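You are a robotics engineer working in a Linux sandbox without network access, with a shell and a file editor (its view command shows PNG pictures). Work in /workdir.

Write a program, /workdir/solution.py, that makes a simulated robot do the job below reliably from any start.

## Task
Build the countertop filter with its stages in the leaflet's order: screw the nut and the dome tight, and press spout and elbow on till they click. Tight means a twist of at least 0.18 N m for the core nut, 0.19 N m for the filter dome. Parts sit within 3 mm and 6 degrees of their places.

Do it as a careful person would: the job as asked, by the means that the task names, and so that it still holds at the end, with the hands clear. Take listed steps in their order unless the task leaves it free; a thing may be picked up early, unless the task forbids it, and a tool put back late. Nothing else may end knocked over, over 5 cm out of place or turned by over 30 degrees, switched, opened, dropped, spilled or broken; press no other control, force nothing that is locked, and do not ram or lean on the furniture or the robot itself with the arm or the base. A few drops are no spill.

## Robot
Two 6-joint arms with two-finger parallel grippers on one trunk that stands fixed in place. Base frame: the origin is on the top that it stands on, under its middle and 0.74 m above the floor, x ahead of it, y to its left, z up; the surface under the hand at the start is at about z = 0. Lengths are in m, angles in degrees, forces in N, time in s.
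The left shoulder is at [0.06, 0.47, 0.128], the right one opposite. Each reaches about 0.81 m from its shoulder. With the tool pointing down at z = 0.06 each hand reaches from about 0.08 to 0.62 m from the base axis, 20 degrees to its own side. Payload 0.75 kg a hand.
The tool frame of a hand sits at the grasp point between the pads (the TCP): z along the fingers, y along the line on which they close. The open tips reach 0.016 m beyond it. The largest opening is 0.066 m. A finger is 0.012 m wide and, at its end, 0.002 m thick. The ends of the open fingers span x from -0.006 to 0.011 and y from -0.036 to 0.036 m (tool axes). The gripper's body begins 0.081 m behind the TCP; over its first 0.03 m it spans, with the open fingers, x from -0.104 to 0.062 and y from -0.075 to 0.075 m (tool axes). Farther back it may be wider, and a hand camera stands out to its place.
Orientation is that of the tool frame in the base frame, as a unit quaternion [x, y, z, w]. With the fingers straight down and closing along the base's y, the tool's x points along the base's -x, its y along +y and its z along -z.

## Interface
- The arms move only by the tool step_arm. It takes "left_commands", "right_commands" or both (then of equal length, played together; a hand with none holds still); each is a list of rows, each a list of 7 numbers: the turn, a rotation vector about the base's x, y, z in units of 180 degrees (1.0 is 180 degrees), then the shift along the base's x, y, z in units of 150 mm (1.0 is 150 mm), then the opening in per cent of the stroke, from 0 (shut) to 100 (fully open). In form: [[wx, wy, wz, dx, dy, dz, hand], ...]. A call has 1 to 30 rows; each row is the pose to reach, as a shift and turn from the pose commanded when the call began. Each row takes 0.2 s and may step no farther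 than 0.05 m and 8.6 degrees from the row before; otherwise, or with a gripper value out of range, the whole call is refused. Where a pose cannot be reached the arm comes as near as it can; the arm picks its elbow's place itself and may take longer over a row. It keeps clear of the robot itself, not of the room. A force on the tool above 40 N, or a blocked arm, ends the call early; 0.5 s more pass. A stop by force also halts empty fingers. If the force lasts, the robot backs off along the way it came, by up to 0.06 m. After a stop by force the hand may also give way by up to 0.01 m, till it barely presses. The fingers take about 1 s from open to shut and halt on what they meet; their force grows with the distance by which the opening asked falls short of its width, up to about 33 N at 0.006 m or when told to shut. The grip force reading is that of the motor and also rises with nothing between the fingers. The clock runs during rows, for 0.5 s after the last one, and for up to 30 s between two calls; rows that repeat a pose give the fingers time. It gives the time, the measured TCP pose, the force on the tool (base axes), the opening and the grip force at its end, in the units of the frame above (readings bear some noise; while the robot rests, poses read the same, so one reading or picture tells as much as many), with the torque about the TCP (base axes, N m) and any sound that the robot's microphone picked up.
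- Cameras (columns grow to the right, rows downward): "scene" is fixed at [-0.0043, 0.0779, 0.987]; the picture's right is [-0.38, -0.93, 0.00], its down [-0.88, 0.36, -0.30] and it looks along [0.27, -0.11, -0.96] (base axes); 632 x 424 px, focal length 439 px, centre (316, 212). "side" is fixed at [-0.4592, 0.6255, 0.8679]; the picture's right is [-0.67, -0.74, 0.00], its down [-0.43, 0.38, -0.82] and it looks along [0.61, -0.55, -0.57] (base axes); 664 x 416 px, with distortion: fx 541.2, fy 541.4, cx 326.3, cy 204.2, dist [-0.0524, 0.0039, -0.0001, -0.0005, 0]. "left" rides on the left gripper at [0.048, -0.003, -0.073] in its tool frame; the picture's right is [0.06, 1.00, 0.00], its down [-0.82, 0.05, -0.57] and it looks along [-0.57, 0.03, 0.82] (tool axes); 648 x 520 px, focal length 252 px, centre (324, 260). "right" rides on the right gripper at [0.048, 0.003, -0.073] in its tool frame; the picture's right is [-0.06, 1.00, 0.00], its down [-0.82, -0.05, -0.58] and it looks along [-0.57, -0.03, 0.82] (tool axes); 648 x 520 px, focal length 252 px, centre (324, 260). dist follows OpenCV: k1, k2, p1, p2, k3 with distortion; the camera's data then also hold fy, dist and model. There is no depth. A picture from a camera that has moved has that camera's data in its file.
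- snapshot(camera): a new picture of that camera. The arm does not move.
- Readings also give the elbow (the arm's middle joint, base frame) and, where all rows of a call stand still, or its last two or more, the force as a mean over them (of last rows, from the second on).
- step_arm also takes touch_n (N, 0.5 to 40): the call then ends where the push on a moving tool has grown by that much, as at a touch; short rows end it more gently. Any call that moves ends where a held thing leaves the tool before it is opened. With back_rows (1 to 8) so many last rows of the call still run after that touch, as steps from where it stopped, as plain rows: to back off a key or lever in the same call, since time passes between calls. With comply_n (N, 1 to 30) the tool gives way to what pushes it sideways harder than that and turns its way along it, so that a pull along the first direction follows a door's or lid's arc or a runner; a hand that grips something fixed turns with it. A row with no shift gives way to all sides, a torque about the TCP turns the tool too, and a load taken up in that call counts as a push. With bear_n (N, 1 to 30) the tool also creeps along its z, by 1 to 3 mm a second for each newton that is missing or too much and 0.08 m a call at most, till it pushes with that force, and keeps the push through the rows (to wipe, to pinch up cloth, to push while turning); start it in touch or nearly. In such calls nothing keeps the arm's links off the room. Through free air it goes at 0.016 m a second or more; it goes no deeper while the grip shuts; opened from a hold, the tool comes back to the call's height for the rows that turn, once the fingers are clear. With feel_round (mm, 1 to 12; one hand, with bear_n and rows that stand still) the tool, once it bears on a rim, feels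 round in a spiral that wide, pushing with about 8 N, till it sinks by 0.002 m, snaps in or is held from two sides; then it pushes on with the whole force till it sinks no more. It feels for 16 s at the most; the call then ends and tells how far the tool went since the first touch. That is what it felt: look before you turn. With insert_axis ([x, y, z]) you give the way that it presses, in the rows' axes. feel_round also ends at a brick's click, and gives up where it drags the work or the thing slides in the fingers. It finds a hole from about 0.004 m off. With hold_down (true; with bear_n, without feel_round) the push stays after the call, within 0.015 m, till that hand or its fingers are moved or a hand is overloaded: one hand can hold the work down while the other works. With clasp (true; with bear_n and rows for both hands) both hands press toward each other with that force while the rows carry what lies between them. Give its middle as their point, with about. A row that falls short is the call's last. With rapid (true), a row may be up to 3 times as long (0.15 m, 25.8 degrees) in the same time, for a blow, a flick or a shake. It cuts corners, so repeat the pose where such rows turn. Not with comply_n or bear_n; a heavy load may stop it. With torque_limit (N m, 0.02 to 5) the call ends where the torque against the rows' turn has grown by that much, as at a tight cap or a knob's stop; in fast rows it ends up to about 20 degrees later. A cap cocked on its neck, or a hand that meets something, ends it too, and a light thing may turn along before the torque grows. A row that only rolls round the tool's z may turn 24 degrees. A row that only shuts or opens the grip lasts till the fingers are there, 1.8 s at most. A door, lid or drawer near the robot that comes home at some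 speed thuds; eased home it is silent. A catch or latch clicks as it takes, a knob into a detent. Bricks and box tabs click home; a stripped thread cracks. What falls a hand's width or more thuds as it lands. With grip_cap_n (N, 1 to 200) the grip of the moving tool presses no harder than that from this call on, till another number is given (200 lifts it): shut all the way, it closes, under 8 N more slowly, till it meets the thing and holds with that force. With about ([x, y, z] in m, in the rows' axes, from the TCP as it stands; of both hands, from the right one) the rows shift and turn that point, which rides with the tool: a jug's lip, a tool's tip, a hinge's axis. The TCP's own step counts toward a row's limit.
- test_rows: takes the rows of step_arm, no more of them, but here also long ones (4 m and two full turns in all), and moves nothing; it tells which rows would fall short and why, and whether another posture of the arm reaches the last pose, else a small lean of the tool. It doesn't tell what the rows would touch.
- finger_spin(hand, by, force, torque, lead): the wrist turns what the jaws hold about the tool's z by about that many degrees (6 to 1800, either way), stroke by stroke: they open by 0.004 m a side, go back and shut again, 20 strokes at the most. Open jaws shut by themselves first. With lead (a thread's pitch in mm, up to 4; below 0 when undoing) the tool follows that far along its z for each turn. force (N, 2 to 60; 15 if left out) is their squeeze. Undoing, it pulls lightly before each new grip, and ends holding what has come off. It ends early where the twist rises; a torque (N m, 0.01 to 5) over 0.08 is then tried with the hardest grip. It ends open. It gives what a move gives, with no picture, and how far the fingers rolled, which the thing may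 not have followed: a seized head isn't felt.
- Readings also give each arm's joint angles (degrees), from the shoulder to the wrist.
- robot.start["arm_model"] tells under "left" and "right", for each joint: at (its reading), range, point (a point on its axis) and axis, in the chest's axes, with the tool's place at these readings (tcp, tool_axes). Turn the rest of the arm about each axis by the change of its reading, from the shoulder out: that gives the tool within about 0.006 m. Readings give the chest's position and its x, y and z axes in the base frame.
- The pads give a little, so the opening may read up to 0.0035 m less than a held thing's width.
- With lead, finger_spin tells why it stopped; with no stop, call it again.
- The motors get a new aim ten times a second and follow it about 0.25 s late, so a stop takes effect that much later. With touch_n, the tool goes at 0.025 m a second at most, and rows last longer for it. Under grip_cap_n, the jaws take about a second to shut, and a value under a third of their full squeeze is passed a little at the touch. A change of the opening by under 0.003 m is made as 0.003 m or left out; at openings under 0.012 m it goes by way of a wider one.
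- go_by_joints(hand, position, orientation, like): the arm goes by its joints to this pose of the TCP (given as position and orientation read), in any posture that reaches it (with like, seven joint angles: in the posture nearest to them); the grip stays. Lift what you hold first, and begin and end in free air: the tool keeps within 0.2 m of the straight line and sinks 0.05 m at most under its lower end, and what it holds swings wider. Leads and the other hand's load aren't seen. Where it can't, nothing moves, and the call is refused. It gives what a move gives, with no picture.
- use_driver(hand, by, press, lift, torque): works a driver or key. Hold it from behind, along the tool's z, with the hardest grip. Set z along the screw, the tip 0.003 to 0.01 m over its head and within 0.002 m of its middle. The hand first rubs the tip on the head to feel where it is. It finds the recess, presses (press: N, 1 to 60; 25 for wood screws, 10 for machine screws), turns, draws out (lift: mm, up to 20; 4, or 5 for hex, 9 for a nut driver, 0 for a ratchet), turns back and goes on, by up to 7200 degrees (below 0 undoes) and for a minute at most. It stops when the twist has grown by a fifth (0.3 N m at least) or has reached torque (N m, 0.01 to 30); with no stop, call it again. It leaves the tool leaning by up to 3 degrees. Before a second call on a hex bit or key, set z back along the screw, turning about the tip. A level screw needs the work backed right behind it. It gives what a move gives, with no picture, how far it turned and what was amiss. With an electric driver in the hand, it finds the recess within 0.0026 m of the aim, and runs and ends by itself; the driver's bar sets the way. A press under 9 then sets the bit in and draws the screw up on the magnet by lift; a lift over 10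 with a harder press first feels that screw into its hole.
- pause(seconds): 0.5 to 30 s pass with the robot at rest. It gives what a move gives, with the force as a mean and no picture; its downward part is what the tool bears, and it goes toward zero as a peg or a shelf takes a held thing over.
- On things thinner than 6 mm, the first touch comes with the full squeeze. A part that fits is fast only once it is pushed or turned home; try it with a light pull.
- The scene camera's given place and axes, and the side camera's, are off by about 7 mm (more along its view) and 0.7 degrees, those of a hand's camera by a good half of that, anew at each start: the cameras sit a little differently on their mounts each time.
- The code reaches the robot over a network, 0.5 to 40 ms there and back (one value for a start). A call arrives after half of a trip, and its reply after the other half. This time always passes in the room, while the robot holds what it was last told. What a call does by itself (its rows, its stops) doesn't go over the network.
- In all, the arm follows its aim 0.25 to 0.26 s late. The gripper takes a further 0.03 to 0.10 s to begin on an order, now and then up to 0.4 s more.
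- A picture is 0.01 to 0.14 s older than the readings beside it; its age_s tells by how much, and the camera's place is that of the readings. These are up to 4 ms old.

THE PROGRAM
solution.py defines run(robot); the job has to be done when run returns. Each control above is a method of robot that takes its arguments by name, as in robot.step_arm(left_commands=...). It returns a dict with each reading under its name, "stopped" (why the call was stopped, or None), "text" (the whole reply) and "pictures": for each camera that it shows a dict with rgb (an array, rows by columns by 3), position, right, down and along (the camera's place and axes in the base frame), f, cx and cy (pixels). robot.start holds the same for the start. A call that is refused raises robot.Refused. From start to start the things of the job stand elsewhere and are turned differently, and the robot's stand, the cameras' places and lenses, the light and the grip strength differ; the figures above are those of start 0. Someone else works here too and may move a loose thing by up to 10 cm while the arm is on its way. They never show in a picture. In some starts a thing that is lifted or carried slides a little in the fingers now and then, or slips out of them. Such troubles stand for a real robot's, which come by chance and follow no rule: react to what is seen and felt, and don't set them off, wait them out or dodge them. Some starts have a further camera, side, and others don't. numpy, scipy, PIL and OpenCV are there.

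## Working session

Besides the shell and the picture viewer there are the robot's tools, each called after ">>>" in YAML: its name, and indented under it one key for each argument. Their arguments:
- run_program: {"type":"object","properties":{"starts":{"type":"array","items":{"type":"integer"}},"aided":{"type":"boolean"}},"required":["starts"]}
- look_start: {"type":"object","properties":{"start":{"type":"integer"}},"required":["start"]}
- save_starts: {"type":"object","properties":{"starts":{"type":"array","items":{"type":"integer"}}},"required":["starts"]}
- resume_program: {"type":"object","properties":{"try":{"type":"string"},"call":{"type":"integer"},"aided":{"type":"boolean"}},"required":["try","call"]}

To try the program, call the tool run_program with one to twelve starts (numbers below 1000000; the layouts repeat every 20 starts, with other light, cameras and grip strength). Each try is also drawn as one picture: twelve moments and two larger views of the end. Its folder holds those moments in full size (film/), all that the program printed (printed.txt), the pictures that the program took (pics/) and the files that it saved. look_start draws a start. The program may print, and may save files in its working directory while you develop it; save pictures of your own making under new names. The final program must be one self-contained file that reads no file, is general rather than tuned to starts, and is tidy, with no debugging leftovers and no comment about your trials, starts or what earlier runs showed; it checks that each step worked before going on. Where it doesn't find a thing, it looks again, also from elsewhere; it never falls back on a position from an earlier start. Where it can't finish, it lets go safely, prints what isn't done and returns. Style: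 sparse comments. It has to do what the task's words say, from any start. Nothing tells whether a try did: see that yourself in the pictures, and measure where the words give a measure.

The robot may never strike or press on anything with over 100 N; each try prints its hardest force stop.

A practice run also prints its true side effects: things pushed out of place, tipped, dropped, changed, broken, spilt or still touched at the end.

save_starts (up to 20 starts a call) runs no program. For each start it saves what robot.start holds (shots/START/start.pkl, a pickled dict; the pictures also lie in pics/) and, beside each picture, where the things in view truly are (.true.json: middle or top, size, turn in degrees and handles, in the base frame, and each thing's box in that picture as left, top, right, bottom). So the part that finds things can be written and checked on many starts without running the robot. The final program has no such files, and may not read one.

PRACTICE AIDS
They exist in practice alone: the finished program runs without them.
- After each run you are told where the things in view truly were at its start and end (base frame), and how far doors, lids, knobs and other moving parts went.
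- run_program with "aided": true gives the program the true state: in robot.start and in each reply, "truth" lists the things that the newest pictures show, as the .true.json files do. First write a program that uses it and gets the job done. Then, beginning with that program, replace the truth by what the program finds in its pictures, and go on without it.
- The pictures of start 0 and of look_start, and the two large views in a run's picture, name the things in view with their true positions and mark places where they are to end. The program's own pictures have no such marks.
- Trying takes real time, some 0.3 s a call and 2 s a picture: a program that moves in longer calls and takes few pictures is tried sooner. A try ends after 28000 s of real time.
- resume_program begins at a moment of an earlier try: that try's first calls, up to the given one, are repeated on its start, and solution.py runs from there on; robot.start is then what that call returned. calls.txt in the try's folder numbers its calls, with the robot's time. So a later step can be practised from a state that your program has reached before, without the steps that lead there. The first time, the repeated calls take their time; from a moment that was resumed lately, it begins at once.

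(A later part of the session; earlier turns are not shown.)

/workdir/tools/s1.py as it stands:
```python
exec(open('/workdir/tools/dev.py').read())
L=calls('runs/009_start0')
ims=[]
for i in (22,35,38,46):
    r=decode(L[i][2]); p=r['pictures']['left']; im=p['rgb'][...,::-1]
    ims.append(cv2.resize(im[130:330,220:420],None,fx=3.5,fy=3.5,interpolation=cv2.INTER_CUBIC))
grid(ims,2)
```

```bash
cd /workdir; cat src/4_*.py
```

```text
FULL_OPENING = 0.066

# A wall may stand this close beside the right arm, whose elbow swings back towards it.
WALL = -0.585

# Corners of a finger as its camera sees them: both sides of the tip, the inner and the outer root.
FINGER = np.array([[0.0087, 0.0004, 0.017], [-0.0011, 0.0, 0.0157], [-0.0229, 0.006, -0.0438], [0.0162, 0.0186, -0.0219]])


def finger_corners(opening):
    return [(FINGER + opening / 2 * Y) * [1, side, 1] for side in (1, -1)]


def fingers_shape(opening):
    shape = Shape()
    for a, b, c, d in finger_corners(opening):
        for start, end, count, low, high in ((a, b, 6, 0.2, 0.8), (b, c, 20, 0.05, 0.95), (d, a, 16, 0.25, 0.95)):
            shape.edge(start + np.linspace(low, high, count)[:, None] * (end - start), unit(end - start))
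    return shape


def block(low, high, step=0.012):
    axes = [np.linspace(a, b, int((b - a) / step) + 2) for a, b in zip(low, high)]
    points = np.stack(np.meshgrid(*axes), -1).reshape(-1, 3)
    return points[((points == low) | (points == high)).any(1)]


HAND_BODY = np.concatenate([
    block((-0.025, -0.075, -0.095), (0.025, 0.075, -0.07)),
    block((-0.035, -0.04, -0.24), (0.035, 0.04, -0.095), 0.02),
    block((-0.11, -0.027, -0.145), (-0.035, 0.027, -0.096)),
    block((0.04, -0.02, -0.105), (0.068, 0.02, -0.066))])


def hand_points(opening):
    """Points on the hand's surface in the tool frame, for keeping clear of things."""
    tip = np.array([[-0.003, 0, 0.016], [0.008, 0, 0.016], [-0.003, 0.002, 0.016], [0.008, 0.002, 0.016]])
    root = np.array([[-0.025, 0.004, -0.045], [0.025, 0.004, -0.045], [-0.022, 0.022, -0.045], [0.022, 0.022, -0.045]])
    finger = np.concatenate([*np.linspace(tip, root, 7), root - 0.015 * Z]) + opening / 2 * Y
    return np.r_[HAND_BODY, finger, finger * [1, -1, 1]]


class Arm:
    """One arm. Its poses are true ones: the readings, corrected by what its camera has shown."""

    JOINTS = [0, 1, 3, 4, 5, 6]
    SLACK = np.array([0.3, 0.65, 0.3, 0.1, 0.05, 0.15])
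    STIFFNESS = np.array([4, 4, 4.5, 1.7, 1.7, 1.0])
    SAG = np.array([0, 7.5, 5, 0, 0, 0])

    def __init__(self, robot, side):
        self.robot, self.side = robot, side
        start = robot.start
        model, chest = start['arm_model'][side], np.array(start['chest position'])
        self.at, self.limits, self.points, axes = (
            np.array(model[key])[self.JOINTS] for key in ('at', 'range', 'point', 'axis'))
        self.points, self.axes = self.points + chest, unit(axes)
        self.shoulder = self.points[1]
        self.home = frame(model['tcp'] + chest, Rotation.from_matrix(np.transpose(model['tool_axes'])).as_matrix())
        self.zero, self.offset, self.origin = np.zeros(6), np.zeros(3), np.zeros(3)
        self.calibrated = False
        self.lead, self.strain, self.push, self.clicked = np.zeros(6), np.zeros(6), 0.0, False
        self.opening, self.axis = FULL_OPENING, -Z
        self.read(start)
        hand = np.sign(self.shoulder[1])
        self.given_mount = self.mount = (upright([0.0478, -0.0029 * hand, -0.0727], 176.6 * hand)
                                         @ turned(Y, 35.1) @ turned(Z, -90))

    def chain(self, joints):
        """The tool's pose as it would be read, and a point and the direction of each joint's axis."""
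        turns = rotation(self.axes * np.radians(joints - self.at)[..., None])
        links = frame(self.points - (turns @ self.points[..., None])[..., 0], turns)
        frames = np.stack(list(itertools.accumulate(np.moveaxis(links, -3, 0), np.matmul)), -3)
        points = transform(frames, self.points[:, None])[..., 0, :]
        return frames[..., -1, :, :] @ self.home, points, rotate(frames, self.axes[:, None])[..., 0, :]

    def unchain(self, pose, joints):
        joints = joints + np.zeros(pose.shape[:-2] + (6,))
        for _ in range(20):
            reached, points, axes = self.chain(joints)
            error = gap(reached, pose)
            if np.abs(error).max() < 1e-5:
                break
            slopes = np.concatenate([axes, np.cross(axes, reached[..., None, :3, 3] - points)], -1)
            step = np.linalg.solve(slopes @ np.swapaxes(slopes, -1, -2) + 1e-6 * np.eye(6), slopes @ error[..., None])
            step = np.degrees(step[..., 0])
            joints = joints + step / np.maximum(1, np.abs(step).max(-1, keepdims=True) / 25)
        return joints, np.abs(error).max(-1) < 1e-4

    def tool_at(self, joints):
        return frame(self.origin) @ self.chain(joints + self.zero)[0] @ frame(self.offset)

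    @property
    def tool(self):
        return self.tool_at(self.joints)

    def solve(self, tool, seed=None):
        """Joint angles for tool poses, and the degrees left to the nearest limit (below 0: out of reach)."""
        if seed is None:
            swing = heading(tool[..., :3, 3] - 0.2 * tool[..., :3, 2] - self.shoulder)
            swing = swing - heading(self.points[4] - self.shoulder)
            roll = heading(tool[..., :3, 1]) - heading(self.home[:3, 1]) - swing
            seed = np.zeros(swing.shape + (6,)) + [0, 10, 80, 0, 70, 0]
            for joint, turn in ((0, swing), (5, roll)):
                seed[..., joint] = wrap(self.at[joint] + turn * np.sign(self.axes[joint, 2]))
        joints, found = self.unchain(frame(-self.origin) @ tool @ frame(-self.offset), seed + self.zero)
        joints = wrap(joints - self.zero)
        room = np.minimum(joints - self.limits[:, 0], self.limits[:, 1] - joints).min(-1)
        wall = 400 * (self.chain(joints)[1][..., 2, 1] - WALL - 0.055)
        return joints, np.where(found, np.min([room, wall, joints[..., 4] - 8], axis=0), -90)

    def read(self, reply):
        side = self.side
        self.reply = reply
        self.reading = frame(reply[side + '_position'], Rotation.from_quat(reply[side + '_orientation']).as_matrix())
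        self.joints = self.unchain(self.reading, np.array(reply[side + '_joint angles'])[self.JOINTS])[0]
        self.force, self.width = np.array(reply[side + '_force']), reply[side + '_opening']
        self.clicked |= 'click' in reply['text']
        return reply

    def ask(self, control, **arguments):
        try:
            return self.read(control(**arguments))
        except self.robot.Refused as refusal:
            raise Trouble(f'a move was refused: {refusal}')

    def call(self, rows, **options):
        commands = np.c_[rows[:, :3] / np.pi, rows[:, 3:] / 0.15, np.full(len(rows), 100 * self.opening / FULL_OPENING)]
        reply = self.ask(self.robot.step_arm, **{self.side + '_commands': commands.tolist()}, **options)
        self.axis = rotation(rows[-1, :3]) @ self.axis
        if 'now the measured one' in reply['text']:
            self.axis, self.lead, self.strain, self.push = self.reading[:3, 2], self.SAG * self.give(self.joints), np.zeros(6), 0.0
        return reply

    def give(self, joints):
        """Degrees that the joints give for each newton with which the tool pushes down."""
        pose, points, axes = self.chain(joints)
        return -np.cross(axes, pose[..., None, :3, 3] - points)[..., 2] / self.STIFFNESS

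    def aim(self, joints):
        """The pose that has to be commanded for these joint angles, as the arm sags under its weight."""
        return self.chain(joints - self.SAG * self.give(joints))[0]

    def follow(self, path, push=None, rest=1, **options):
        """Moves through these joint angles, leading each joint by its friction. Returns why it stopped, if so.

        With push, the joints are also led by what they give under that force, and how far they
        are held back tells the force with which the tool then pushes down.
        """
        for part in np.array_split(path, 1 + (len(path) - 1) // 29):
            before, held, lead, commands = self.joints, self.joints, self.lead, []
            for joints, share in zip(part, np.linspace(0, 1, len(part) + 1)[1:]):
                way = np.sign(joints - held) * (np.abs(joints - held) > np.where((joints - held) * lead > 0, 0.02, 0.1))
                lead = np.where(way != 0, way * np.maximum(way * lead, self.SLACK), lead)
                held = np.where(way != 0, joints, held)
                commands.append(held + lead + (1 - share) * self.strain + share * (push or 0) * self.give(held))
            origin = self.aim(before + self.lead + self.strain)
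            reply = self.call(gap(origin, self.aim(np.array(commands + commands[-1:] * rest))), **options)
            if stopped := reply['stopped'] or next((key for key in reply if 'out of reach' in key), None):
                self.strain, self.push = np.zeros(6), 0.0
                return stopped
            self.lead, give = np.clip(lead, -self.SLACK, self.SLACK), self.give(self.joints)
            self.strain = commands[-1] - self.lead - self.joints
            self.push = (self.strain * self.STIFFNESS) @ give / ((give * self.STIFFNESS) @ give)
            self.felt = self.push  #D
            if push is None or self.push < 2.5:
                stuck = np.abs(self.joints - before) < 0.08
                self.lead = self.lead + stuck * np.clip(self.strain, -self.SLACK, self.SLACK)
                self.strain, self.push = np.zeros(6), 0.0
        return None

    def straight(self, tool, step=0.02, **options):
        change = gap(self.tool, tool)
        count = 2 + int(max(np.linalg.norm(change[3:]) / step, np.linalg.norm(change[:3]) / 0.08,
                            abs(self.push - (options.get('push') or 0)) / 4))
        path, room = self.solve(nudge(self.tool, np.linspace(0, change, count + 1)[1:]), self.joints)
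        if room.min() < -3:
            raise Trouble(f'the {self.side} arm cannot reach that far')
        return self.follow(path, **options)

    def swing_path(self, start, goal):
        probes = self.tool_at(np.linspace(start, goal, 9))
        change = np.linalg.norm(gap(probes[:-1], probes[1:]).reshape(-1, 2, 3), axis=2).max(0) * 8
        return np.linspace(start, goal, 2 + int(max(change[0] / 0.115, change[1] / 0.032)))[1:]

    def settle(self, tool, aside=0.0008, height=0.003, turn=0.6):
        """Corrects what is out of tolerance and leaves the rest, as each reversal of a joint stirs up new errors."""
        for tries in range(6):
            error = gap(self.tool, tool)
            wrong = [np.degrees(np.linalg.norm(error[:3])) > turn, np.linalg.norm(error[3:5]) > aside, abs(error[5]) > height]
            if not any(wrong):
                break
            self.move(nudge(self.tool, error * np.repeat(wrong, (3, 2, 1))), 0.012, rest=0)
        log('   settle', tries, 1000 * gap(self.tool, tool)[3:], np.degrees(gap(self.tool, tool)[:3]))  #D

    def move(self, tool, step=0.02, **options):
        if stopped := self.straight(tool, step, **options):
            raise Trouble(f'the {self.side} arm was stopped: {stopped}')

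    def lower(self, tool, most, step=0.008, near=0.003):
        """Lowers the tool straight down to a pose, or till it is held up near it, and returns the height left.

        Where it is held up sooner, it pushes harder step by step, with up to so many newtons.
        """
        before, stride, stalls = np.inf, 0, 0
        for _ in range(60):
            left = self.tool[2, 3] - tool[2, 3]
            stalls = stalls + 1 if before - left < 0.4 * stride else 0
            log('   lower', 1000 * left, 'push %.1f' % getattr(self, 'felt', 0), 1000 * gap(self.tool, tool)[3:5], np.degrees(gap(self.tool, tool)[:3]), self.force, 1000 * self.width)  #D
            if left < 0.0008 or self.clicked or stalls and (left < near or self.push > most - 1.5):
                break
            give = self.give(self.joints)
            stride, push = min(step, left, max(34 - self.push, 2) * np.radians((give * self.STIFFNESS) @ give) / 2), self.push
            if stalls > (push == 0):
                stride, push = min(left, 0.0015), push + 4
            before = left
            if self.straight(raised(tool, left - stride), max(stride / 2.5, 0.002), push=min(push, most), rest=0):
                return self.tool[2, 3] - tool[2, 3]
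        return left

    def ease(self):
        """Takes the push off what the tool bears on."""
        self.move(self.tool, push=0, rest=0)

    def relax(self):
        """Takes the lead off the joints, so that they don't creep on while the hand rolls."""
        change = gap(self.aim(self.joints + self.lead + self.strain), self.aim(self.joints))
        self.lead, self.strain, self.push = np.zeros(6), np.zeros(6), 0.0
        self.stay(np.outer([0.5, 1], change))

    def stay(self, rows, **options):
        """Plays rows in which only the hand is meant to move. Returns why they stopped, if so."""
        before = self.joints
        stopped = self.call(rows, **options)['stopped']
        if not stopped:
            self.lead = self.lead + (before - self.joints) * [1, 1, 1, 0, 0, 0]
        return stopped

    def grip(self, opening, force=200):
        self.opening = opening
        self.stay(np.zeros((1, 6)), grip_cap_n=force)

    def roll(self, to, step=23, **options):
        """Turns the last joint alone to this angle. Returns why it stopped, if so."""
        by = to - self.joints[5]
        turns = np.radians(np.linspace(0, by, 2 + int(abs(by) / step))[1:])
        return self.stay(np.outer(turns, np.r_[self.axis, ORIGIN]), **options)

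    def look(self):
        picture = self.robot.snapshot(camera=self.side)['pictures'][self.side]
        view = View(picture)
        self.joints = self.unchain(view.place @ inverse(self.given_mount), self.joints)[0]
        view.joints, view.place = self.joints, self.mount
        view.bare = view.free.copy()
        for corners in finger_corners(self.width):
            side = np.sign(corners[3, 1]) * Y
            view.cover(np.r_[corners, corners[2:] + 0.03 * side - 0.02 * Z, corners[2:] - 0.03 * Z])
        view.place = self.tool @ self.mount
        return view

    def find_mount(self):
        """Measures where the camera sits on the hand, from the open fingers."""
        view = self.look()
        view.place, view.free = np.eye(4), view.bare
        guess, shape = inverse(self.given_mount), fingers_shape(self.width)
        fit = refine([view], shape, guess, spread(0.3, (3, 4, 7)), 6000)
        note('mount', view, fit, 1000 * gap(self.given_mount, inverse(fit.pose))[3:])  #D
        if fit.quality > 0.8:
            self.mount = inverse(fit.pose)
        return fit.quality > 0.8

    def calibrate(self, sightings, place):
        """Finds the joints' zero errors from sightings of the filter base at this place; returns the base's pose."""
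        joints = np.array([view.joints for view, _ in sightings])
        seen = np.array([inverse(view.place) @ fit.pose for view, fit in sightings])
        weights = np.array([np.linalg.inv(np.linalg.cholesky(
            4 * np.linalg.inv(fit.information) + np.diag(spread(0.12, 0.4) ** 2))) for _, fit in sightings])
        prior = np.array([0.5, 0.8, 0.8, 2, 2, 2.5, 0.0015, 0.0015, 0.0015, 0.02, 0.02])

        def misfit(x):
            self.zero, self.offset, self.origin = np.split(np.r_[x[:-1] * prior, 0], (6, 9))
            errors = gap(self.tool_at(joints) @ self.mount @ seen, upright(place, x[-1]))
            return np.r_[(weights @ errors[..., None]).ravel(), x[:-1]]

        x = least_squares(misfit, np.r_[0 * prior, heading(sightings[0][1].pose[:, 0])], loss='soft_l1').x
        misfits = np.linalg.norm(misfit(x)[:-len(prior)].reshape(-1, 6), axis=1)
        log('calibrated', self.side, self.zero, 1000 * self.offset, 1000 * self.origin, x[-1], 'misfit', misfits)  #D
        return upright(place, x[-1]), misfits
```

```bash
cd /workdir; cat src/6_*.py src/7_*.py
```

```text
BACK_OFF = 0.045


def placed(solids, pose):
    return [(*transform(pose, np.array([a, b])), radius) for a, b, radius in solids]


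def distance(points, solids):
    """The least distance of each set of points from these cylinders."""
    least = np.full(points.shape[:-2], np.inf)
    for a, b, radius in solids:
        axis, length = unit(b - a), np.linalg.norm(b - a)
        along = (points - a) @ axis
        aside = np.sqrt(np.maximum(((points - a) ** 2).sum(-1) - along ** 2, 0)) - radius
        beyond = np.abs(along - length / 2) - length / 2
        apart = np.hypot(np.maximum(aside, 0), np.maximum(beyond, 0)) + np.minimum(np.maximum(aside, beyond), 0)
        least = np.minimum(least, apart.min(-1))
    return least


def levelled(pose):
    return upright(pose[:3, 3], heading(pose[:, 0]))


def mask(view, solids):
    for a, b, radius in solids:
        view.cover(np.concatenate([end + radius * spokes(unit(b - a), 16) for end in (a, b)]))


class Bench:
    """What is where on the table, and how the arms get about among it."""

    def __init__(self, robot):
        self.robot = robot
        self.arms = {side: Arm(robot, side) for side in ('left', 'right')}
        self.base, self.places, self.built = None, {}, []
        self.held, self.grasp = None, None
        self.fixtures = TRUNK + [solid for arm in self.arms.values()
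                                 for solid in placed(PEDESTAL, frame(arm.shoulder * FLAT))]
        self.far, self.shunned = None, []

    def obstacles(self, without=None):
        solids = list(self.fixtures)
        if self.base is not None:
            solids += placed(BASE_BULK, self.base)
        for part, pose in [*self.places.items(), *((part, self.base @ part.seat) for part in self.built)]:
            if part is not without:
                solids += placed(part.bulk, pose)
        return solids

    def clearance(self, tools, points, without=None):
        """How far points on the hand keep from things, the table, the wall and the leaflet that leans behind."""
        points = transform(tools, points)
        height = points[..., 2]
        behind = np.maximum((self.far or 0.45) + 0.4 * height - points[..., 0], height - 0.28)
        room = np.min([behind, height, points[..., 1] - WALL], axis=0)
        return np.minimum(distance(points, self.obstacles(without)), room.min(-1))

    def cost(self, arm, tools, opening=FULL_OPENING, without=None, lift=0.0):
        """How awkward tool poses are; with lift, also coming down to them from so high and backing off again."""
        joints, room = arm.solve(tools)
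        poses = [tools]
        if lift:
            poses += [raised(tools, lift), tools @ frame(-min(BACK_OFF, lift) * Z)]
            room = np.min([room] + [arm.solve(pose, joints)[1] for pose in poses[1:]], axis=0)
        cost = np.abs(joints[..., 3]) / 60 + np.abs(joints[..., 5]) / 200 + np.maximum(25 - room, 0) / 10
        for pose in self.shunned:
            apart = np.linalg.norm(gap(tools, pose).reshape(*cost.shape, 2, 3), axis=-1)
            cost += 3 * (apart < (0.35, 0.08)).all(-1)
        cost[room < 2] = np.inf
        for pose, wanted in zip(poses, (0.012, 0.025, 0.02)) if (room >= 2).any() else ():
            clear = self.clearance(pose[room >= 2], hand_points(opening), without)
            cost[room >= 2] += 100 * np.maximum(wanted - clear, 0) + 1000 * np.maximum(-clear, 0)
        return cost

    def ways(self, arm, tool):
        """Paths that rise, swing over and go down to a pose: the direct ones first, then detours."""
        start = arm.tool
        low, high = sorted((start[2, 3], tool[2, 3]))
        levels = low + np.arange(0, 0.28, 0.03)
        if self.held:
            levels = levels[np.argsort(abs(levels - high))]
        for detour, level, slant in itertools.product((0, -0.06, 0.06, -0.12), levels, (0, 1)):
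            legs = []
            for end, seed in ((start, arm.joints), (tool, None)):
                rise = max(level - end[2, 3], 0) * (Z - slant * end[:3, 2] * FLAT / max(-end[2, 2], 0.5))
                legs.append(arm.solve(frame(np.linspace(ORIGIN, rise, 2 + int(np.linalg.norm(rise) / 0.03))) @ end, seed))
            (up, room_up), (down, room_down) = legs
            middle, room = (up[-1] + down[-1]) / 2, 0
            if detour:
                pose = arm.tool_at(middle)
                middle, room = arm.solve(frame(detour * unit((pose[:3, 3] - arm.shoulder) * FLAT)) @ pose, middle)
            if min(room_up.min(), room_down.min(), room) > min(room_up[0], 0) - 0.5:
                path = np.r_[up[1:], arm.swing_path(up[-1], middle), arm.swing_path(middle, down[-1]), down[-2::-1]]
                yield path[np.abs(np.diff(path, axis=0, prepend=arm.joints[None])).max(1) > 1e-3]

    def travel(self, arm, tool):
        """Goes to a pose by a way that keeps the hand and what it holds clear of things."""
        points = hand_points(max(arm.width, arm.opening))
        if self.held:
            points = np.r_[points, transform(self.grasp, self.held.points)]
        ends, best = np.array([arm.tool, tool]), (-np.inf, None)
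        at_ends = self.clearance(ends, points)
        for path in self.ways(arm, tool):
            if not len(path):
                return
            tools = arm.tool_at(path)
            away = np.linalg.norm(tools[:, None, :3, 3] - ends[:, :3, 3], axis=2)
            wanted = np.minimum(0.025, (at_ends - 0.004 + 0.15 * away).min(1))
            margin = (self.clearance(tools, points) - wanted).min()
            if margin > best[0]:
                best = margin, path
            if margin > 0:
                break
        log('travel', arm.side, 1000 * tool[:3, 3], 'margin %.1f' % (1000 * best[0]), 1000 * at_ends)  #D
        if stopped := 'no clear way' if best[0] < -0.015 else arm.follow(best[1]):
            self.shunned.append(tool)
            raise Trouble(f'the {arm.side} arm did not get there: {stopped}')

    def park(self, arm):
        tool = pointing(arm.shoulder + [0.14, -0.01 * np.sign(arm.shoulder[1]), 0.16], 0, 0)
        if np.linalg.norm(gap(arm.tool, tool)[3:]) > 0.03:
            self.travel(arm, tool)

    def look_at(self, arm, target, side, lean, reach, roll=0):
        """Takes a picture with the target in its free part, from about so many degrees to the side."""
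        aside, steeper = np.mgrid[-60:61:15, 0:31:10].reshape(2, -1)
        tools = pointing(ORIGIN, heading(target - arm.shoulder) + side + aside, lean - steeper) @ turned(Z, roll)
        sight = arm.mount[:3, 3] + reach * rotate(arm.mount, unit(np.array([0, -0.42, 1])))
        tools = frame(target - rotate(tools, sight)) @ tools
        cost = self.cost(arm, tools) + np.abs(aside) / 30 + steeper / 15
        if cost.min() > 10:
            raise Trouble(f'the {arm.side} arm finds no place to look from')
        self.travel(arm, tools[cost.argmin()])
        return arm.look()


class Scene(Bench):
    """Finds things in the pictures."""

    def assembly(self):
        shape = Shape().add(BASE, np.eye(4))
        for part in self.built:
            shape.add(part.shape, part.seat)
        return shape

    def survey(self):
        """Finds the base and the loose parts with the scene camera."""
        for arm in self.arms.values():
            self.park(arm)
        view = View(self.robot.snapshot(camera='scene')['pictures']['scene'])
        low, high, yaws = np.array([0.08, -0.55]), np.array([0.55, 0.55]), np.arange(0, 360, 10)
        if self.base is None:
            self.base = scan(view, BASE, low, high, 0, yaws, 0.005)[0][1]
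        else:
            centre, yaws = self.base[:2, 3], heading(self.base[:, 0]) + np.arange(-60, 61, 10)
            self.base = scan(view, self.assembly(), centre - 0.13, centre + 0.13, 0, yaws, 0.005)[0][1]
        self.base = levelled(refine([view], self.assembly(), self.base, spread((0.1, 0.1, 4), (3, 3, 0.1))).pose)
        log('base', 1000 * self.base[:3, 3], heading(self.base[:, 0]))  #D
        mask(view, placed(BASE_BULK, self.base))
        for part in self.built:
            mask(view, placed(part.bulk, self.base @ part.seat))
        for part in (DOME, *STAGES, ELBOW, SEAL, NUT, PLATE):
            if part not in self.built and part is not self.held and not self.is_on(part):
                found = scan(view, part.shape, low, high, part.rests, [0] if part.round else np.arange(0, 360, 45), 0.003)
                self.places[part] = found[0][1]
                mask(view, placed(part.bulk, found[0][1]))
                log(part.name, 1000 * found[0][1][:2, 3], [round(float(s), 2) for s, _ in found])  #D
        self.far = self.far or max(pose[0, 3] for pose in self.places.values()) + 0.07

    def is_on(self, part):
        """Whether a part is let go on its seat or over it, though not yet checked."""
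        if part not in self.places:
            return False
        return np.linalg.norm(gap(self.base @ part.seat, self.places[part])[3:5]) < 0.006

    def calibrate(self, arm):
        arm.opening = FULL_OPENING
        arm.find_mount()
        shape, place, sightings = self.assembly(), self.base[:3, 3], []
        for side, lean, reach, roll in ((0, 15, 0.31, 0), (0, 15, 0.29, 60), (0, 15, 0.29, -60), (45, 30, 0.26, 20),
                                        (-45, 30, 0.26, -20), (0, 45, 0.22, 0), (0, 25, 0.25, 0)):
            try:
                view = self.look_at(arm, place + 0.03 * Z, side, lean, reach, roll)
            except Trouble as trouble:
                log(trouble)  #D
                continue
            rough = spread((3, 3, 5), (20, 20, 8)) if len(sightings) < 3 else spread(1.2, 5)
            fit = refine([view], shape, self.base, rough, 4000, 3)
            note('base', view, fit)  #D
            if fit.quality > 0.5:
                sightings.append((view, fit))
                self.base, misfits = arm.calibrate(sightings, place)
        if len(sightings) < 4 or misfits.max() > 16:
            raise Trouble(f'the {arm.side} camera does not show the base where it should be')
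        arm.calibrated = True

    def see_base(self, view, sigma=spread((0.3, 0.3, 1.5), (3, 3, 1))):
        fit = refine([view], self.assembly(), self.base, sigma)
        note('base', view, fit, 'moved', 1000 * gap(self.base, fit.pose)[3:])  #D
        if fit.quality < 0.5:
            raise Trouble('the base is not where it was')
        self.base = levelled(fit.pose)

    def see_held(self, arm, view):
        part, guess = self.held, arm.tool @ self.grasp
        masked, view.free = view.free, view.free if part is SPOUT else view.bare
        for sigma, count in ((spread(3, 2), 1500), (spread(12, 5), 8000)):
            fit = refine([view], part.shape, guess, sigma, count, 2)
            note('held', view, fit, 'moved', 1000 * gap(guess, fit.pose)[3:], np.degrees(gap(guess, fit.pose)[:3]))  #D
            if fit.quality > 0.6:
                break
        if fit.quality < 0.45:
            raise Trouble(f'the {part.name} is not to be seen in the hand')
        self.grasp, view.free = inverse(arm.tool) @ fit.pose, masked
        mask(view, placed(part.bulk, fit.pose))

    def see_seated(self, view, part):
        """Measures the base, and the part on it; returns how far that is above its seat."""
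        whole = view.free.copy()
        mask(view, placed(part.bulk, self.places[part]))
        before = self.base
        self.see_base(view)
        view.free, guess = whole, self.base @ inverse(before) @ self.places[part]
        fit = refine([view], part.shape, guess, spread((1.5, 1.5, 0.01 if part.round else 4), (1, 1, 3)))
        off = gap(self.base @ part.seat, fit.pose)
        note('seated', view, fit, 'off', 1000 * off[3:], np.degrees(off[:3]))  #D
        if fit.quality < 0.45 or fit.colour < 0.08:
            raise Trouble(f'the {part.name} is not to be seen on the base')
        self.places[part] = fit.pose
        return off[5]

    def spot(self, view, part, reach):
        """Looks for a loose part within reach of where it was. Returns whether it is there."""
        centre, yaws = self.places[part][:2, 3], [0] if part.round else np.arange(0, 360, 15)
        for _, pose in scan(view, part.shape, centre - reach, centre + reach, part.rests, yaws, 0.003, 2):
            fit = refine([view], part.shape, pose, spread((0.5, 0.5, 0.01 if part.round else 8), (3, 3, 2)))
            note('spot ' + part.name, view, fit)  #D
            if fit.quality > 0.5 and fit.colour > 0.25:
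                self.places[part] = levelled(fit.pose)
                return True
        return False

    def spot_spout(self, view, centre):
        leans = frame(ORIGIN, rotation(np.radians(1.7) * np.r_[[ORIGIN], spokes(Z, 10)]))
        turns = (leans[:, None] @ turned(Z, np.arange(0, 360, 3.0))).reshape(-1, 4, 4)
        for _, pose in scan(view, SOCKET, centre - 0.16, centre + 0.16, SPOUT.rests, [0], 0.003, 3):
            foot = refine([view], SOCKET, pose, spread((0.3, 0.3, 0.01), (3, 3, 1)))
            if foot.quality > 0.6:
                poses = upright(foot.pose[:3, 3]) @ turns
                poses = poses[np.argsort(-match([view], SPOUT.shape, poses, 0.0015, 200))[:8]]
                fit = max((Fit([view], SOCKETED, pose, spread((1, 1, 3), 1)) for pose in poses), key=lambda f: f.quality)
                note('spot spout', view, fit)  #D
                if fit.quality > 0.77 and fit.count > 115:
                    self.places[SPOUT] = fit.pose
                    return True
        return False

    def find_spout(self, arm):
        """The spout is too thin for the scene camera, and stands among the parts that go on last."""
        centre = np.mean([self.places[part][:3, 3] for part in (PLATE, NUT, DOME, ELBOW) if part in self.places], axis=0)
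        for side, lean in ((-25, 30), (25, 30), (-50, 35), (0, 20), (50, 35)):
            if self.spot_spout(self.look_at(arm, centre + 0.06 * Z, side, lean, 0.32), centre[:2]):
                return
        raise Trouble('the spout is not to be seen')

    def inspect(self, arm, part):
        """Looks over the part and its neighbours before the hand goes down among them."""
        arm.opening = FULL_OPENING
        target = self.places[part][:3, 3]
        view = self.look_at(arm, target + part.height / 3 * Z, 0, 15, 0.27 + part.height / 4)
        for other, pose in list(self.places.items()):
            shown = view.free[view.index(view.project(pose[:3, 3] + other.height / 3 * Z))]
            if other is not SPOUT and (other is part or shown and np.linalg.norm(pose[:3, 3] - target) < 0.2):
                if not (self.spot(view, other, 0.018) or self.spot(view, other, 0.13)) and other is part:
                    raise Trouble(f'the {part.name} is not where it was')
```

```bash
cd /workdir; cat src/8_*.py; cat exp/s1.py
```

```text
TIP = np.array([0.008, 0, 0.016])
SHOULDER = 0.148


class Job(Scene):
    def plan(self, arm, part):
        """The grasp that suits both the part's place and its seat."""
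        there = self.cost(arm, self.base @ part.seat @ part.grasps, part.width + 0.01, part, part.entry + 0.015 - part.level)
        cost = self.cost(arm, self.places[part] @ part.grasps, part.width + 0.02, part, 0.05) + part.drawbacks
        cost += there.min(1, keepdims=True) if part.round else there
        log('plan', part.name, np.unravel_index(cost.argmin(), cost.shape), cost.min())  #D
        return part.grasps.reshape(-1, 4, 4)[cost.argmin()]

    def pick(self, arm, part):
        self.inspect(arm, part)
        grasp = self.plan(arm, part)
        arm.opening = min(part.width + 0.022, FULL_OPENING)
        hover = max(0.022, part.height + 0.008 - transform(grasp, TIP)[2])
        for _ in range(3):
            guess = self.places[part]
            self.travel(arm, raised(guess @ grasp, hover))
            view = arm.look()
            shape, sigma = SOCKETED if part is SPOUT else part.shape, spread((1, 1, 0.01 if part.round else 4), 3)
            fit = refine([view], shape, guess, sigma)
            note(part.name, view, fit, 'moved', 1000 * gap(guess, fit.pose)[3:])  #D
            if fit.quality < 0.55:
                raise Trouble(f'the {part.name} is not where it was')
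            self.places[part] = fit.pose if part is SPOUT else levelled(fit.pose)
            if np.linalg.norm(gap(guess, fit.pose)[3:]) < 0.006:
                break
        goal = self.places[part] @ grasp
        arm.settle(raised(goal, hover - 0.008), 0.001, 0.004)
        if arm.lower(goal, 6) > 0.004:
            raise Trouble(f'the fingers are held up above the {part.name}')
        arm.settle(goal, 0.001, 0.002, 1)
        arm.grip(0, part.squeeze)
        log('gripped', 1000 * arm.width, arm.reply[arm.side + '_gripper_force'])  #D
        self.held, self.grasp = part, inverse(arm.tool) @ self.places.pop(part)
        arm.move(raised(arm.tool, 0.045 if part is SPOUT else 0.025), 0.01, rest=0)

    def over(self, level, yaw):
        """The tool pose that holds the part over its seat at this height; a round one with the hand along yaw."""
        part, tool = self.held, inverse(self.grasp)
        if part.round:
            tool = turned(Z, yaw + 90 - heading(tool[:, 1]) - heading(self.base[:, 0])) @ tool
        return raised(self.base @ part.seat @ tool, level - part.level)

    def misplaced(self, arm):
        """How far the held part is beside its seat's axis, how high it is above the base, and how much it leans."""
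        pose = inverse(self.base) @ arm.tool @ self.grasp
        return np.linalg.norm(pose[:2, 3] - self.held.seat[:2, 3]), pose[2, 3], angle(pose[:3, 2], Z)

    def see_both(self, arm):
        view = arm.look()
        self.see_held(arm, view)
        self.see_base(view)
        log('   misplaced', np.array(self.misplaced(arm)) * [1000, 1000, 1])  #D

    def centre(self, arm, level, yaw, within):
        for _ in range(4):
            arm.settle(self.over(level, yaw), min(within, 0.0008), 0.002)
            self.see_both(arm)
            aside, _, lean = self.misplaced(arm)
            if aside < within and lean < 1.5:
                break

    def approach(self, arm, within):
        """Brings the held part just above what it goes over. Returns the hand's yaw there."""
        part = self.held
        tools = self.over(part.level, ALL_ROUND if part.round else 0).reshape(-1, 4, 4)
        yaw = ALL_ROUND[self.cost(arm, tools, part.width + 0.01, part, part.entry + 0.015 - part.level).argmin()]
        tool = self.over(part.entry + 0.015, yaw)
        away = unit(rotate(tool, arm.mount[:3, 3]) * FLAT) if part.round else unit(rotate(self.base, part.seat[:3, 3] * FLAT))
        self.travel(arm, frame((0.05 if part is DOME else 0.02) * away) @ tool)
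        self.see_both(arm)
        self.centre(arm, part.entry + 0.006, yaw, within)
        return yaw

    def thread(self, arm, level, yaw, most, hop=0.0014):
        """Lowers the held part to this height. Where it is held up, it is lifted and tried a little aside."""
        ahead = unit(rotate(arm.tool, -arm.mount[:3, 3]) * FLAT)
        across, left = np.cross(Z, ahead), 0
        for shift in hop * np.array([ORIGIN, ahead, -ahead, across, -across]):
            goal = frame(shift) @ self.over(level, yaw)
            if left:
                arm.ease()
                arm.settle(raised(goal, left + 0.004), 0.0006, 0.002)
            if (left := arm.lower(goal, most)) < 0.004:
                self.base = frame(shift) @ self.base
                return
        raise Trouble(f'the {self.held.name} is held up above its seat')

    def release(self, arm):
        arm.ease()
        arm.grip(min(self.held.width + 0.012, FULL_OPENING))
        self.places[self.held], self.held = arm.tool @ self.grasp, None

    def back_off(self, arm, length=BACK_OFF):
        arm.move(arm.tool @ frame(-length * Z), 0.015)

    def accept(self, part):
        self.places.pop(part)
        self.built.append(part)

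    def press_down(self, arm, part, yaw):
        """Presses on a disc with a fingertip on either side of the core, and checks that it is seated."""
        for ahead in (0, 0.002, -0.002):
            tool = pointing(self.base[:3, 3], yaw, 38) @ frame(-TIP - ahead * X)
            top = self.places[part][2, 3] - self.base[2, 3] + part.height
            arm.settle(raised(tool, top + 0.008), 0.001)
            arm.grip(0.022)
            arm.lower(raised(tool, part.level + part.height - 0.004), 25, 0.008, 0)
            self.places[part] = raised(self.base @ part.seat, transform(arm.tool, TIP)[2] - part.level - part.height)
            arm.ease()
            arm.opening = 0.05
            self.back_off(arm)
            if self.see_seated(arm.look(), part) < 0.0018:
                return
        raise Trouble(f'the {part.name} does not go down')

    def slide_on(self, arm, part):
        yaw = self.approach(arm, 0.0012)
        checkpoint(self, part.name + ' above', yaw=yaw)  #D
        self.thread(arm, max(SHOULDER - 0.008, part.level), yaw, 7)
        arm.lower(self.over(part.level - 0.0005, yaw), 12, 0.025)
        self.release(arm)
        self.back_off(arm)
        if self.see_seated(arm.look(), part) > 0.002:
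            self.press_down(arm, part, yaw)

    def push_on(self, arm, part):
        """The seal is a snug fit: it has to meet the core's shoulder squarely."""
        yaw = self.approach(arm, 0.0012)
        checkpoint(self, part.name + ' above', yaw=yaw)  #D
        self.centre(arm, SHOULDER + 0.005, yaw, 0.0006)
        for most in (10, 18, 25, 32):
            arm.lower(self.over(SHOULDER - 0.014, yaw), most, 0.006)
            self.see_both(arm)
            aside, level, lean = self.misplaced(arm)
            if level < SHOULDER - 0.008 or lean > 4 or aside > 0.0028:
                break
        if level > SHOULDER - 0.008:
            raise Trouble('the seal does not go onto the core')
        arm.lower(self.over(part.level, yaw), 28, 0.018, 0.008)
        self.release(arm)
        self.press_down(arm, part, yaw)

    def withdraw(self, arm):
        """Gets the hand clear after a step went wrong. What it still holds is lifted off the base."""
        if self.held and arm.width < self.held.width - 0.008:
            self.held = None
        arm.ease()
        if not self.held:
            arm.grip(min(max(arm.width + 0.012, 0.04), FULL_OPENING))
            self.back_off(arm)
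        else:
            aside, level, _ = self.misplaced(arm)
            if aside < 0.03 and level < self.held.entry + 0.01:
                arm.move(raised(arm.tool, self.held.entry + 0.015 - level), 0.01)

    def install(self, part):
        arm, other = (self.arms[side] for side in ('left', 'right')[::1 if part in (SEAL, *STAGES) else -1])
        for attempt in range(5):
            try:
                if attempt:
                    self.withdraw(arm)
                    self.survey()
                self.park(other)
                if not arm.calibrated:
                    self.calibrate(arm)
                if arm.side == 'right' and not (SPOUT in self.places or SPOUT in self.built or self.held):
                    self.find_spout(arm)
                if not self.held:
                    checkpoint(self, part.name)  #D
                    self.pick(arm, part)
                getattr(self, METHODS.get(part, 'slide_on'))(arm, part)
                return self.accept(part)
            except Trouble as trouble:
                log('TROUBLE', trouble)  #D
        raise Trouble(f'the {part.name} could not be fitted')

    def screw_on(self, arm, part):
        yaw = self.approach(arm, 0.001)
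        checkpoint(self, part.name + ' above', yaw=yaw)  #D
        raise SystemExit


METHODS = {SEAL: 'push_on', NUT: 'screw_on'}


def run(robot):
    job = Job(robot)
    job.survey()
    try:
        for part in PARTS:
            job.install(part)
    except (SystemExit, Trouble) as trouble:
        print('Not done:', trouble)
def upright_on(job, arm, part):
    """Sets the open hand upright about the part."""
    hold = {NUT: 0.171, DOME: job.places[part][2, 3] + 0.158}[part]
    place = np.r_[job.places[part][:2, 3], hold]
    arm.settle(pointing(place, heading(arm.tool[:, 1]) - 90, 0), 0.001, 0.003, 1.0)
    arm.relax()

def screw_on(job, arm, part):
    name = 'nut' if part is NUT else 'dome'
    yaw = job.approach(arm, 0.001)
    checkpoint(job, part.name + ' above', yaw=yaw)
    if part is DOME:
        job.thread(arm, 0.14, yaw, 6)
        arm.lower(job.over(0.05, yaw), 6, 0.025); job.see_both(arm)
        arm.lower(job.over(0.024, yaw), 6, 0.006); job.see_both(arm)
    else:
        arm.lower(job.over(0.154, yaw), 5, 0.005)
        arm.relax(); arm.roll(165, torque_limit=0.12)
    tell(arm, 'down'); truly(job.robot, 'right', name, 'filter base')
    checkpoint(job, part.name + ' rests', yaw=yaw)
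    arm.ease(); wide = 0.056 if part is NUT else FULL_OPENING
    arm.grip(wide); job.places[part], job.held = arm.tool @ job.grasp, None
    if part is DOME:
        job.see_seated(arm.look(), part)
        upright_on(job, arm, part); tell(arm, 'upright')
        job.see_seated(arm.look(), part)
        upright_on(job, arm, part); tell(arm, 'upright')
    for k in range(10):
        arm.roll(-165); tell(arm, 'back')
        job.see_seated(arm.look(), part)
        upright_on(job, arm, part); tell(arm, 'centred')
        arm.grip(0, 12); tell(arm, 'grip')
        stopped = arm.roll(165, torque_limit=0.12); tell(arm, 'fwd')
        truly(job.robot, 'right', name, 'filter base')
        arm.grip(wide)
        if stopped or abs(wrap(true_yaw(job.robot) - heading(job.base[:, 0]))) > 15: break
    checkpoint(job, part.name + ' down', yaw=yaw)
    for push, limit in ((0, 0.2), (0, 0.3), (12, 0.2), (12, 0.3), (20, 0.3), (20, 0.45)) + ((20, 0.7), (20, 1.0)) * (part is DOME):
        arm.roll(0); job.base = upright(np.r_[true_of('filter base')['centre'][:2], 0], true_yaw(job.robot)); job.places[part] = job.base @ part.seat
        job.see_seated(arm.look(), part)
        upright_on(job, arm, part); arm.grip(0); tell(arm, 'grip')
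        if push: arm.move(arm.tool, push=push); tell(arm, 'pushed')
        stopped = arm.roll(25, 2, torque_limit=limit); tell(arm, 'fwd %d %.2f' % (push, limit))
        truly(job.robot, 'right', name, 'filter base')
        arm.ease(); arm.grip(wide)
    job.back_off(arm, 0.012)

def true_of(name):
    T = DEV['truth']; T = T.get('things', T) if isinstance(T, dict) else T
    return next(t for t in T if t['name'] == name)
def true_yaw(robot): return true_of('filter base')['yaw']

def press_on(job, arm, part):
    yaw = job.approach(arm, 0.001)
    checkpoint(job, part.name + ' above', yaw=yaw)
    arm.clicked = False
    truly(job.robot, 'right', part.name, 'filter base')
    left = arm.lower(job.over(part.level - 0.002, yaw), 10, 0.005, 0); tell(arm, 'light')
    job.see_both(arm); truly(job.robot, 'right', part.name, 'filter base')
    left = arm.lower(job.over(part.level - 0.004, yaw), 32, 0.005, 0); tell(arm, 'hard')
    job.see_both(arm); truly(job.robot, 'right', part.name, 'filter base')
    job.release(arm); job.back_off(arm); arm.clicked = False
    job.see_seated(arm.look(), part); truly(job.robot, 'right', part.name, 'filter base')

Job.screw_on, Job.press_on = screw_on, press_on
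METHODS.update({DOME: 'screw_on', SPOUT: 'press_on', ELBOW: 'press_on'})
def run(robot):
    s = layout(robot); log('layout', s)
    todo = {16: PARTS[:8], 0: [DOME], 3: [DOME], 9: [ELBOW], 10: [ELBOW, SPOUT], 5: [ELBOW, SPOUT], 12: [SPOUT, ELBOW], 18: [SPOUT, ELBOW], 8: [SPOUT, ELBOW]}[s]
    job = Job(robot); job.survey()
    Job.withdraw = lambda s, arm: sys_exit()
    try:
        for part in todo:
            job.install(part)
    except (SystemExit, Trouble) as trouble:
        print('Not done:', trouble)
    except Exception:
        import traceback; log(traceback.format_exc())
def sys_exit(): raise SystemExit
```

```bash
cd /workdir; cat tools/sim.py tools/build.py tools/ed.py tools/show.sh tools/pics.py tools/truth.py; cat shots/5/pics/000_scene.true.json | head -c 3500
```

```text
# crude dry run: ideal robot with backlash, vision stubbed; only to catch exceptions and bad plans
exec(open('/workdir/tools/dev.py').read())
import traceback
st0=pickle.load(open('/workdir/shots/0/start.pkl','rb'))
PIC={c:dict(p) for c,p in st0['pictures'].items()}
class Sim:
    class Refused(Exception): pass
    def __init__(s,start):
        s.start=start; s.A={h:Arm(Fake(start),h) for h in('left','right')}
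        s.cmd={h:frame(a.reading[:3,3]+0.008*Z,np.diag([-1.,1,-1])) for h,a in s.A.items()}; s.q={h:a.joints for h,a in s.A.items()}; s.qc=dict(s.q); s.w={h:0.066 for h in s.A}; s.t=0; s.text=''
    def reply(s):
        r=dict(t=s.t,stopped=None,text=s.text); s.text=''
        for h,a in s.A.items():
            P=a.chain(s.q[h])[0]; j=np.zeros(7); j[a.JOINTS]=s.q[h]
            r.update({h+'_position':P[:3,3],h+'_orientation':Rotation.from_matrix(P[:3,:3]).as_quat(),h+'_joint angles':j,h+'_force':[0,0,0],h+'_ft_torque':[0,0,0],h+'_opening':s.w[h],h+'_gripper_force':0})
        DEV['t']=float(s.t); DEV['n']+=1
        return r
    def step_arm(s,**k):
        for h,a in s.A.items():
            rows=k.get(h+'_commands')
            if rows is None: continue
            assert len(rows)<=30; P0=s.cmd[h]; prev=P0
            for r in np.array(rows):
                P=nudge(P0,np.r_[r[:3]*np.pi,r[3:6]*0.15]); g=gap(prev,P); prev=P
                if np.linalg.norm(g[3:])>0.05 or np.degrees(np.linalg.norm(g[:3]))>(24 if angle(unit(g[:3]),P[:3,2])%180<1 or angle(unit(g[:3]),-P[:3,2])<1 else 8.6): print('REFUSED',g); raise s.Refused('step')
                s.qc[h]=a.unchain(P,s.qc[h])[0]; qs=s.qc[h]+a.SAG*a.give(s.qc[h]); s.q[h]=np.clip(s.q[h],qs-a.SLACK,qs+a.SLACK)
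                assert 0<=r[6]<=100.001
                s.w[h]=r[6]/100*0.066 if r[6]>0 else NOW[0].width-0.001; s.t+=0.2
            s.cmd[h]=P; s.t+=0.6
            if NOW[0] in (SPOUT,ELBOW) and JOB[0].held and a.chain(s.q[h])[0][2,3]+JOB[0].grasp[2,3]*0 and (JOB[0].arms[h].tool_at(s.q[h])@JOB[0].grasp)[2,3]<0.0295 and np.linalg.norm((JOB[0].arms[h].tool_at(s.q[h])@JOB[0].grasp-JOB[0].base@NOW[0].seat)[:2,3])<0.01: s.text='sound: a click'
        return s.reply()
    def finger_spin(s,**k): s.t+=20; s.text=SPUN; return s.reply()
    def pause(s,**k): return s.reply()
    def snapshot(s,camera):
        p=dict(PIC[camera])
        if camera in s.A:
            a=s.A[camera]; C=a.chain(s.q[camera])[0]@a.given_mount; p.update(position=C[:3,3],right=C[:3,0],down=C[:3,1],along=C[:3,2])
        return dict(pictures={camera:p},text='',stopped=None)
SPUN='the twist rose to 0.3 N m'
NOW=[SEAL]; JOB=[None]; TR={}
class Fit:
    def __init__(s,views,shape,start,sigma,prior=None,**k):
        s.pose=start; s.quality=.9; s.count=150; s.colour=.8; s.information=np.diag(spread(.1,.3)**-2.)
def search(views,shape,guess,sigma,count=0): return [guess]
def match(views,shape,poses,*a): return -np.linalg.norm(gap(poses,TR[SPOUT]),axis=1)
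def scan(view,shape,low,high,height,yaws,step,keep=4):
    for p in PARTS:
        if shape is p.shape or (p is SPOUT and shape is SOCKET): return [(0.6,TR[p])]
    return [(0.6,TR['base'])]
def note(*a): pass
def truly(*a): pass
def checkpoint(job,tag,**k): log('=====',tag)
Arm.find_mount=lambda s: True
_pick=Job.pick
def pick(s,arm,part): NOW[0]=part; JOB[0]=s; return _pick(s,arm,part)
Job.pick=pick
for a in sys.argv[1:]:
    if a.endswith('.py'): exec(open(a).read())
for s in [int(a) for a in sys.argv[1:] if a.isdigit()] or range(20):
    T=truth(s); os.system('rm -f /workdir/v/log.txt'); DEV['n']=0; NOW[0]=SEAL
    TR['base']=upright(T['filter base']['centre'][:2]+[0],T['filter base']['yaw'])
    for p in PARTS:
        t=T.get(p.name) or dict(centre=[0.42,0.19,0],yaw=0)
        TR[p]=upright(t['centre'][:2]+[p.rests],t['yaw'])@frame(0.0256*Y if p is SPOUT else 0.009*X if p is ELBOW else ORIGIN)
    t0=time.time(); sim=Sim(pickle.load(open('/workdir/shots/%d/start.pkl'%s,'rb')))
    try: run(sim)
    except Exception: traceback.print_exc(limit=-3)
    L=open('/workdir/v/log.txt').read().split('\n'); os.system('cp /workdir/v/log.txt /workdir/v/sim%d.txt'%s)
    tight=[l[:4]+l.split('margin')[1].split()[0] for l in L if 'margin -' in l]; plans=[l.split()[-1] for l in L if ' plan ' in l]
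    print(s,'calls',DEV['n'],'t %.0f'%sim.t,'cpu %.0f'%(time.time()-t0),'tight',tight,'plans',' '.join(plans),[l[10:] for l in L if 'TROUBLE' in l][:3],flush=True)
import sys,glob,re
final='final' in sys.argv; extra=[a for a in sys.argv[1:] if a.endswith('.py')]
files=sorted(glob.glob('/workdir/src/[1-9]_*.py'))
txt=''.join(open(f).read() for f in files)
if final:
    txt=''.join(l for l in txt.splitlines(True) if not l.rstrip().endswith('#D'))
else:
    txt+=open('/workdir/src/0_dev.txt').read()+''.join('\n\n'+open(f).read() for f in extra)
    txt+='''
_run = run
def run(robot):
    t0 = time.process_time()
    try: _run(Recorder(robot))
    finally:
        pickle.dump(DEV['trace'], open('trace.pkl', 'wb')); log('cpu', time.process_time() - t0)
'''
open('/workdir/solution.py','w').write(txt); compile(txt,'solution.py','exec'); print(len(txt.splitlines()),'lines')
def sub(f,a,b):
    f='/workdir/src/'+[x for x in __import__('os').listdir('/workdir/src') if x.startswith(str(f))][0]
    t=open(f).read(); assert t.count(a)==1,(f,a[:80],t.count(a)); open(f,'w').write(t.replace(a,b))
show () 
{ 
    awk -v a=$2 -v b=$3 '$1>=a && $1<=b' runs/$1/log.txt | grep -v ' cpu\|dome tray' | sed 's/  */ /g; s/\[ /[/g; s/ \]/]/g' | cut -c1-${4:-160}
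}
# usage: pics.py run_dir call[,call...] [x0,y0,x1,y1] [scale] [cols]
exec(open('/workdir/tools/dev.py').read())
d='/workdir/runs/'+sys.argv[1]; L=calls(d); off=int(os.environ.get('OFF',0))
box=[int(a) for a in sys.argv[3].split(',')] if len(sys.argv)>3 and sys.argv[3]!='-' else None
sc=float(sys.argv[4]) if len(sys.argv)>4 else 1; ims=[]; ids=sys.argv[2].split(',')
for i in ids:
    im=list(decode(L[int(i)-off][2])['pictures'].values())[0]['rgb'][...,::-1]
    if box: im=im[box[1]:box[3],box[0]:box[2]]
    ims.append(cv2.resize(im,None,fx=sc,fy=sc,interpolation=cv2.INTER_CUBIC if sc>1 else cv2.INTER_AREA))
grid(ims,int(sys.argv[5]) if len(sys.argv)>5 else min(len(ims),3),labels=ids)
import json,glob
def truth(s):
    T={}
    for f in glob.glob(f'/workdir/shots/{s}/pics/*.true.json'):
        for t in json.load(open(f))['things']: T[t['name']]=t
    return T
{"time_s": 0.0, "things": [{"name": "filter base", "centre": [0.255, -0.07, 0.082], "size": [0.17, 0.12, 0.164], "yaw": 84.0, "tilt": 0, "foot_top_z": [0.0, 0.164], "box": [295, 191, 399, 282]}, {"name": "core seal", "centre": [0.286, 0.186, 0.014], "size": [0.038, 0.038, 0.004], "yaw": 91.0, "tilt": 0, "foot_top_z": [0.012, 0.016], "box": [214, 163, 234, 182]}, {"name": "sediment stage", "centre": [0.338, 0.122, 0.014], "size": [0.044, 0.044, 0.02], "yaw": 91.0, "tilt": 0, "foot_top_z": [0.004, 0.024], "box": [254, 147, 278, 172]}, {"name": "alloy stage", "centre": [0.245, 0.25, 0.014], "size": [0.044, 0.044, 0.02], "yaw": 91.0, "tilt": 0, "foot_top_z": [0.004, 0.024], "box": [171, 168, 197, 193]}, {"name": "carbon stage", "centre": [0.406, 0.188, 0.014], "size": [0.044, 0.044, 0.02], "yaw": 91.0, "tilt": 0, "foot_top_z": [0.004, 0.024], "box": [236, 107, 258, 129]}, {"name": "mineral stage", "centre": [0.248, 0.12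, 0.014], "size": [0.044, 0.044, 0.02], "yaw": 91.0, "tilt": 0, "foot_top_z": [0.004, 0.024], "box": [236, 190, 261, 216]}, {"name": "stone stage", "centre": [0.335, 0.252, 0.014], "size": [0.044, 0.044, 0.02], "yaw": 91.0, "tilt": 0, "foot_top_z": [0.004, 0.024], "box": [190, 125, 215, 150]}, {"name": "pressure plate", "centre": [0.234, -0.253, 0.016], "size": [0.042, 0.042, 0.008], "yaw": 95.0, "tilt": 0, "foot_top_z": [0.012, 0.02], "box": [427, 270, 451, 294]}, {"name": "core nut", "centre": [0.239, -0.317, 0.011], "size": [0.029, 0.029, 0.014], "yaw": -85.0, "tilt": 0, "foot_top_z": [0.004, 0.018], "box": [466, 285, 482, 301]}, {"name": "filter dome", "centre": [0.389, -0.254, 0.086], "size": [0.059, 0.059, 0.163], "yaw": -85.0, "tilt": 0, "foot_top_z": [0.004, 0.167], "box": [458, 162, 508, 214]}, {"name": "spout", "centre": [0.371, -0.366, 0.075], "size": [0.02, 0.071, 0.144], "yaw": -85.0, "tilt": 2, "foot_top_z": [0.002, 0.149], "box": [523, 205, 554, 244]}, {"name": "inlet elbow", "centre": [0.28, -0.38, 0.021], "size": [0.038, 0.02, 0.034], "yaw": -85.0, "tilt": 0, "foot_top_z": [0.004, 0.038], "box": [523, 278, 531, 287]}, {"name": "stage tray", "centre": [0.331, 0.187, 0.007], "size": [0.225, 0.27, 0.014], "yaw": -89.0, "tilt": 0, "foot_top_z": [0.0, 0.015], "box": [152, 87, 312, 236]}, {"name": "countertop filter leaflet", "centre": [0.586, -0.035, 0.133], "size": [0.42, 0.193, 0.265], "yaw": -88.0, "tilt": 0, "foot_top_z": [0.0, 0.265], "box": [271, 0, 552, 153]}, {"name": "red tea towel", "centre": [0.336, 0.425, 0.022], "corners": [[0.264, 0.495, 0.022], [0.298, 0.34, 0.028], [0.431, 0.338, 0.044], [0.308, 0.563, 0.005]], "top_z": 0.068, "own_corners": [[0.377, 0.407, 0.001], [0.431, 0.338, 0.044], [0.276, 0.401, 0.001], [0.337, 0.542, 0.001]], "lies_open":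 0.21, "box": [67, 97, 157, 141]}, {"name": "dome tray", "centre": [0.324, -0.31, 0.016], "size": [0.225, 0.27, 0.032], "yaw": -85.0, "tilt": 0, "foot_top_z": [0.0, 0.032], "box": [407, 165, 558, 327]}]}
```

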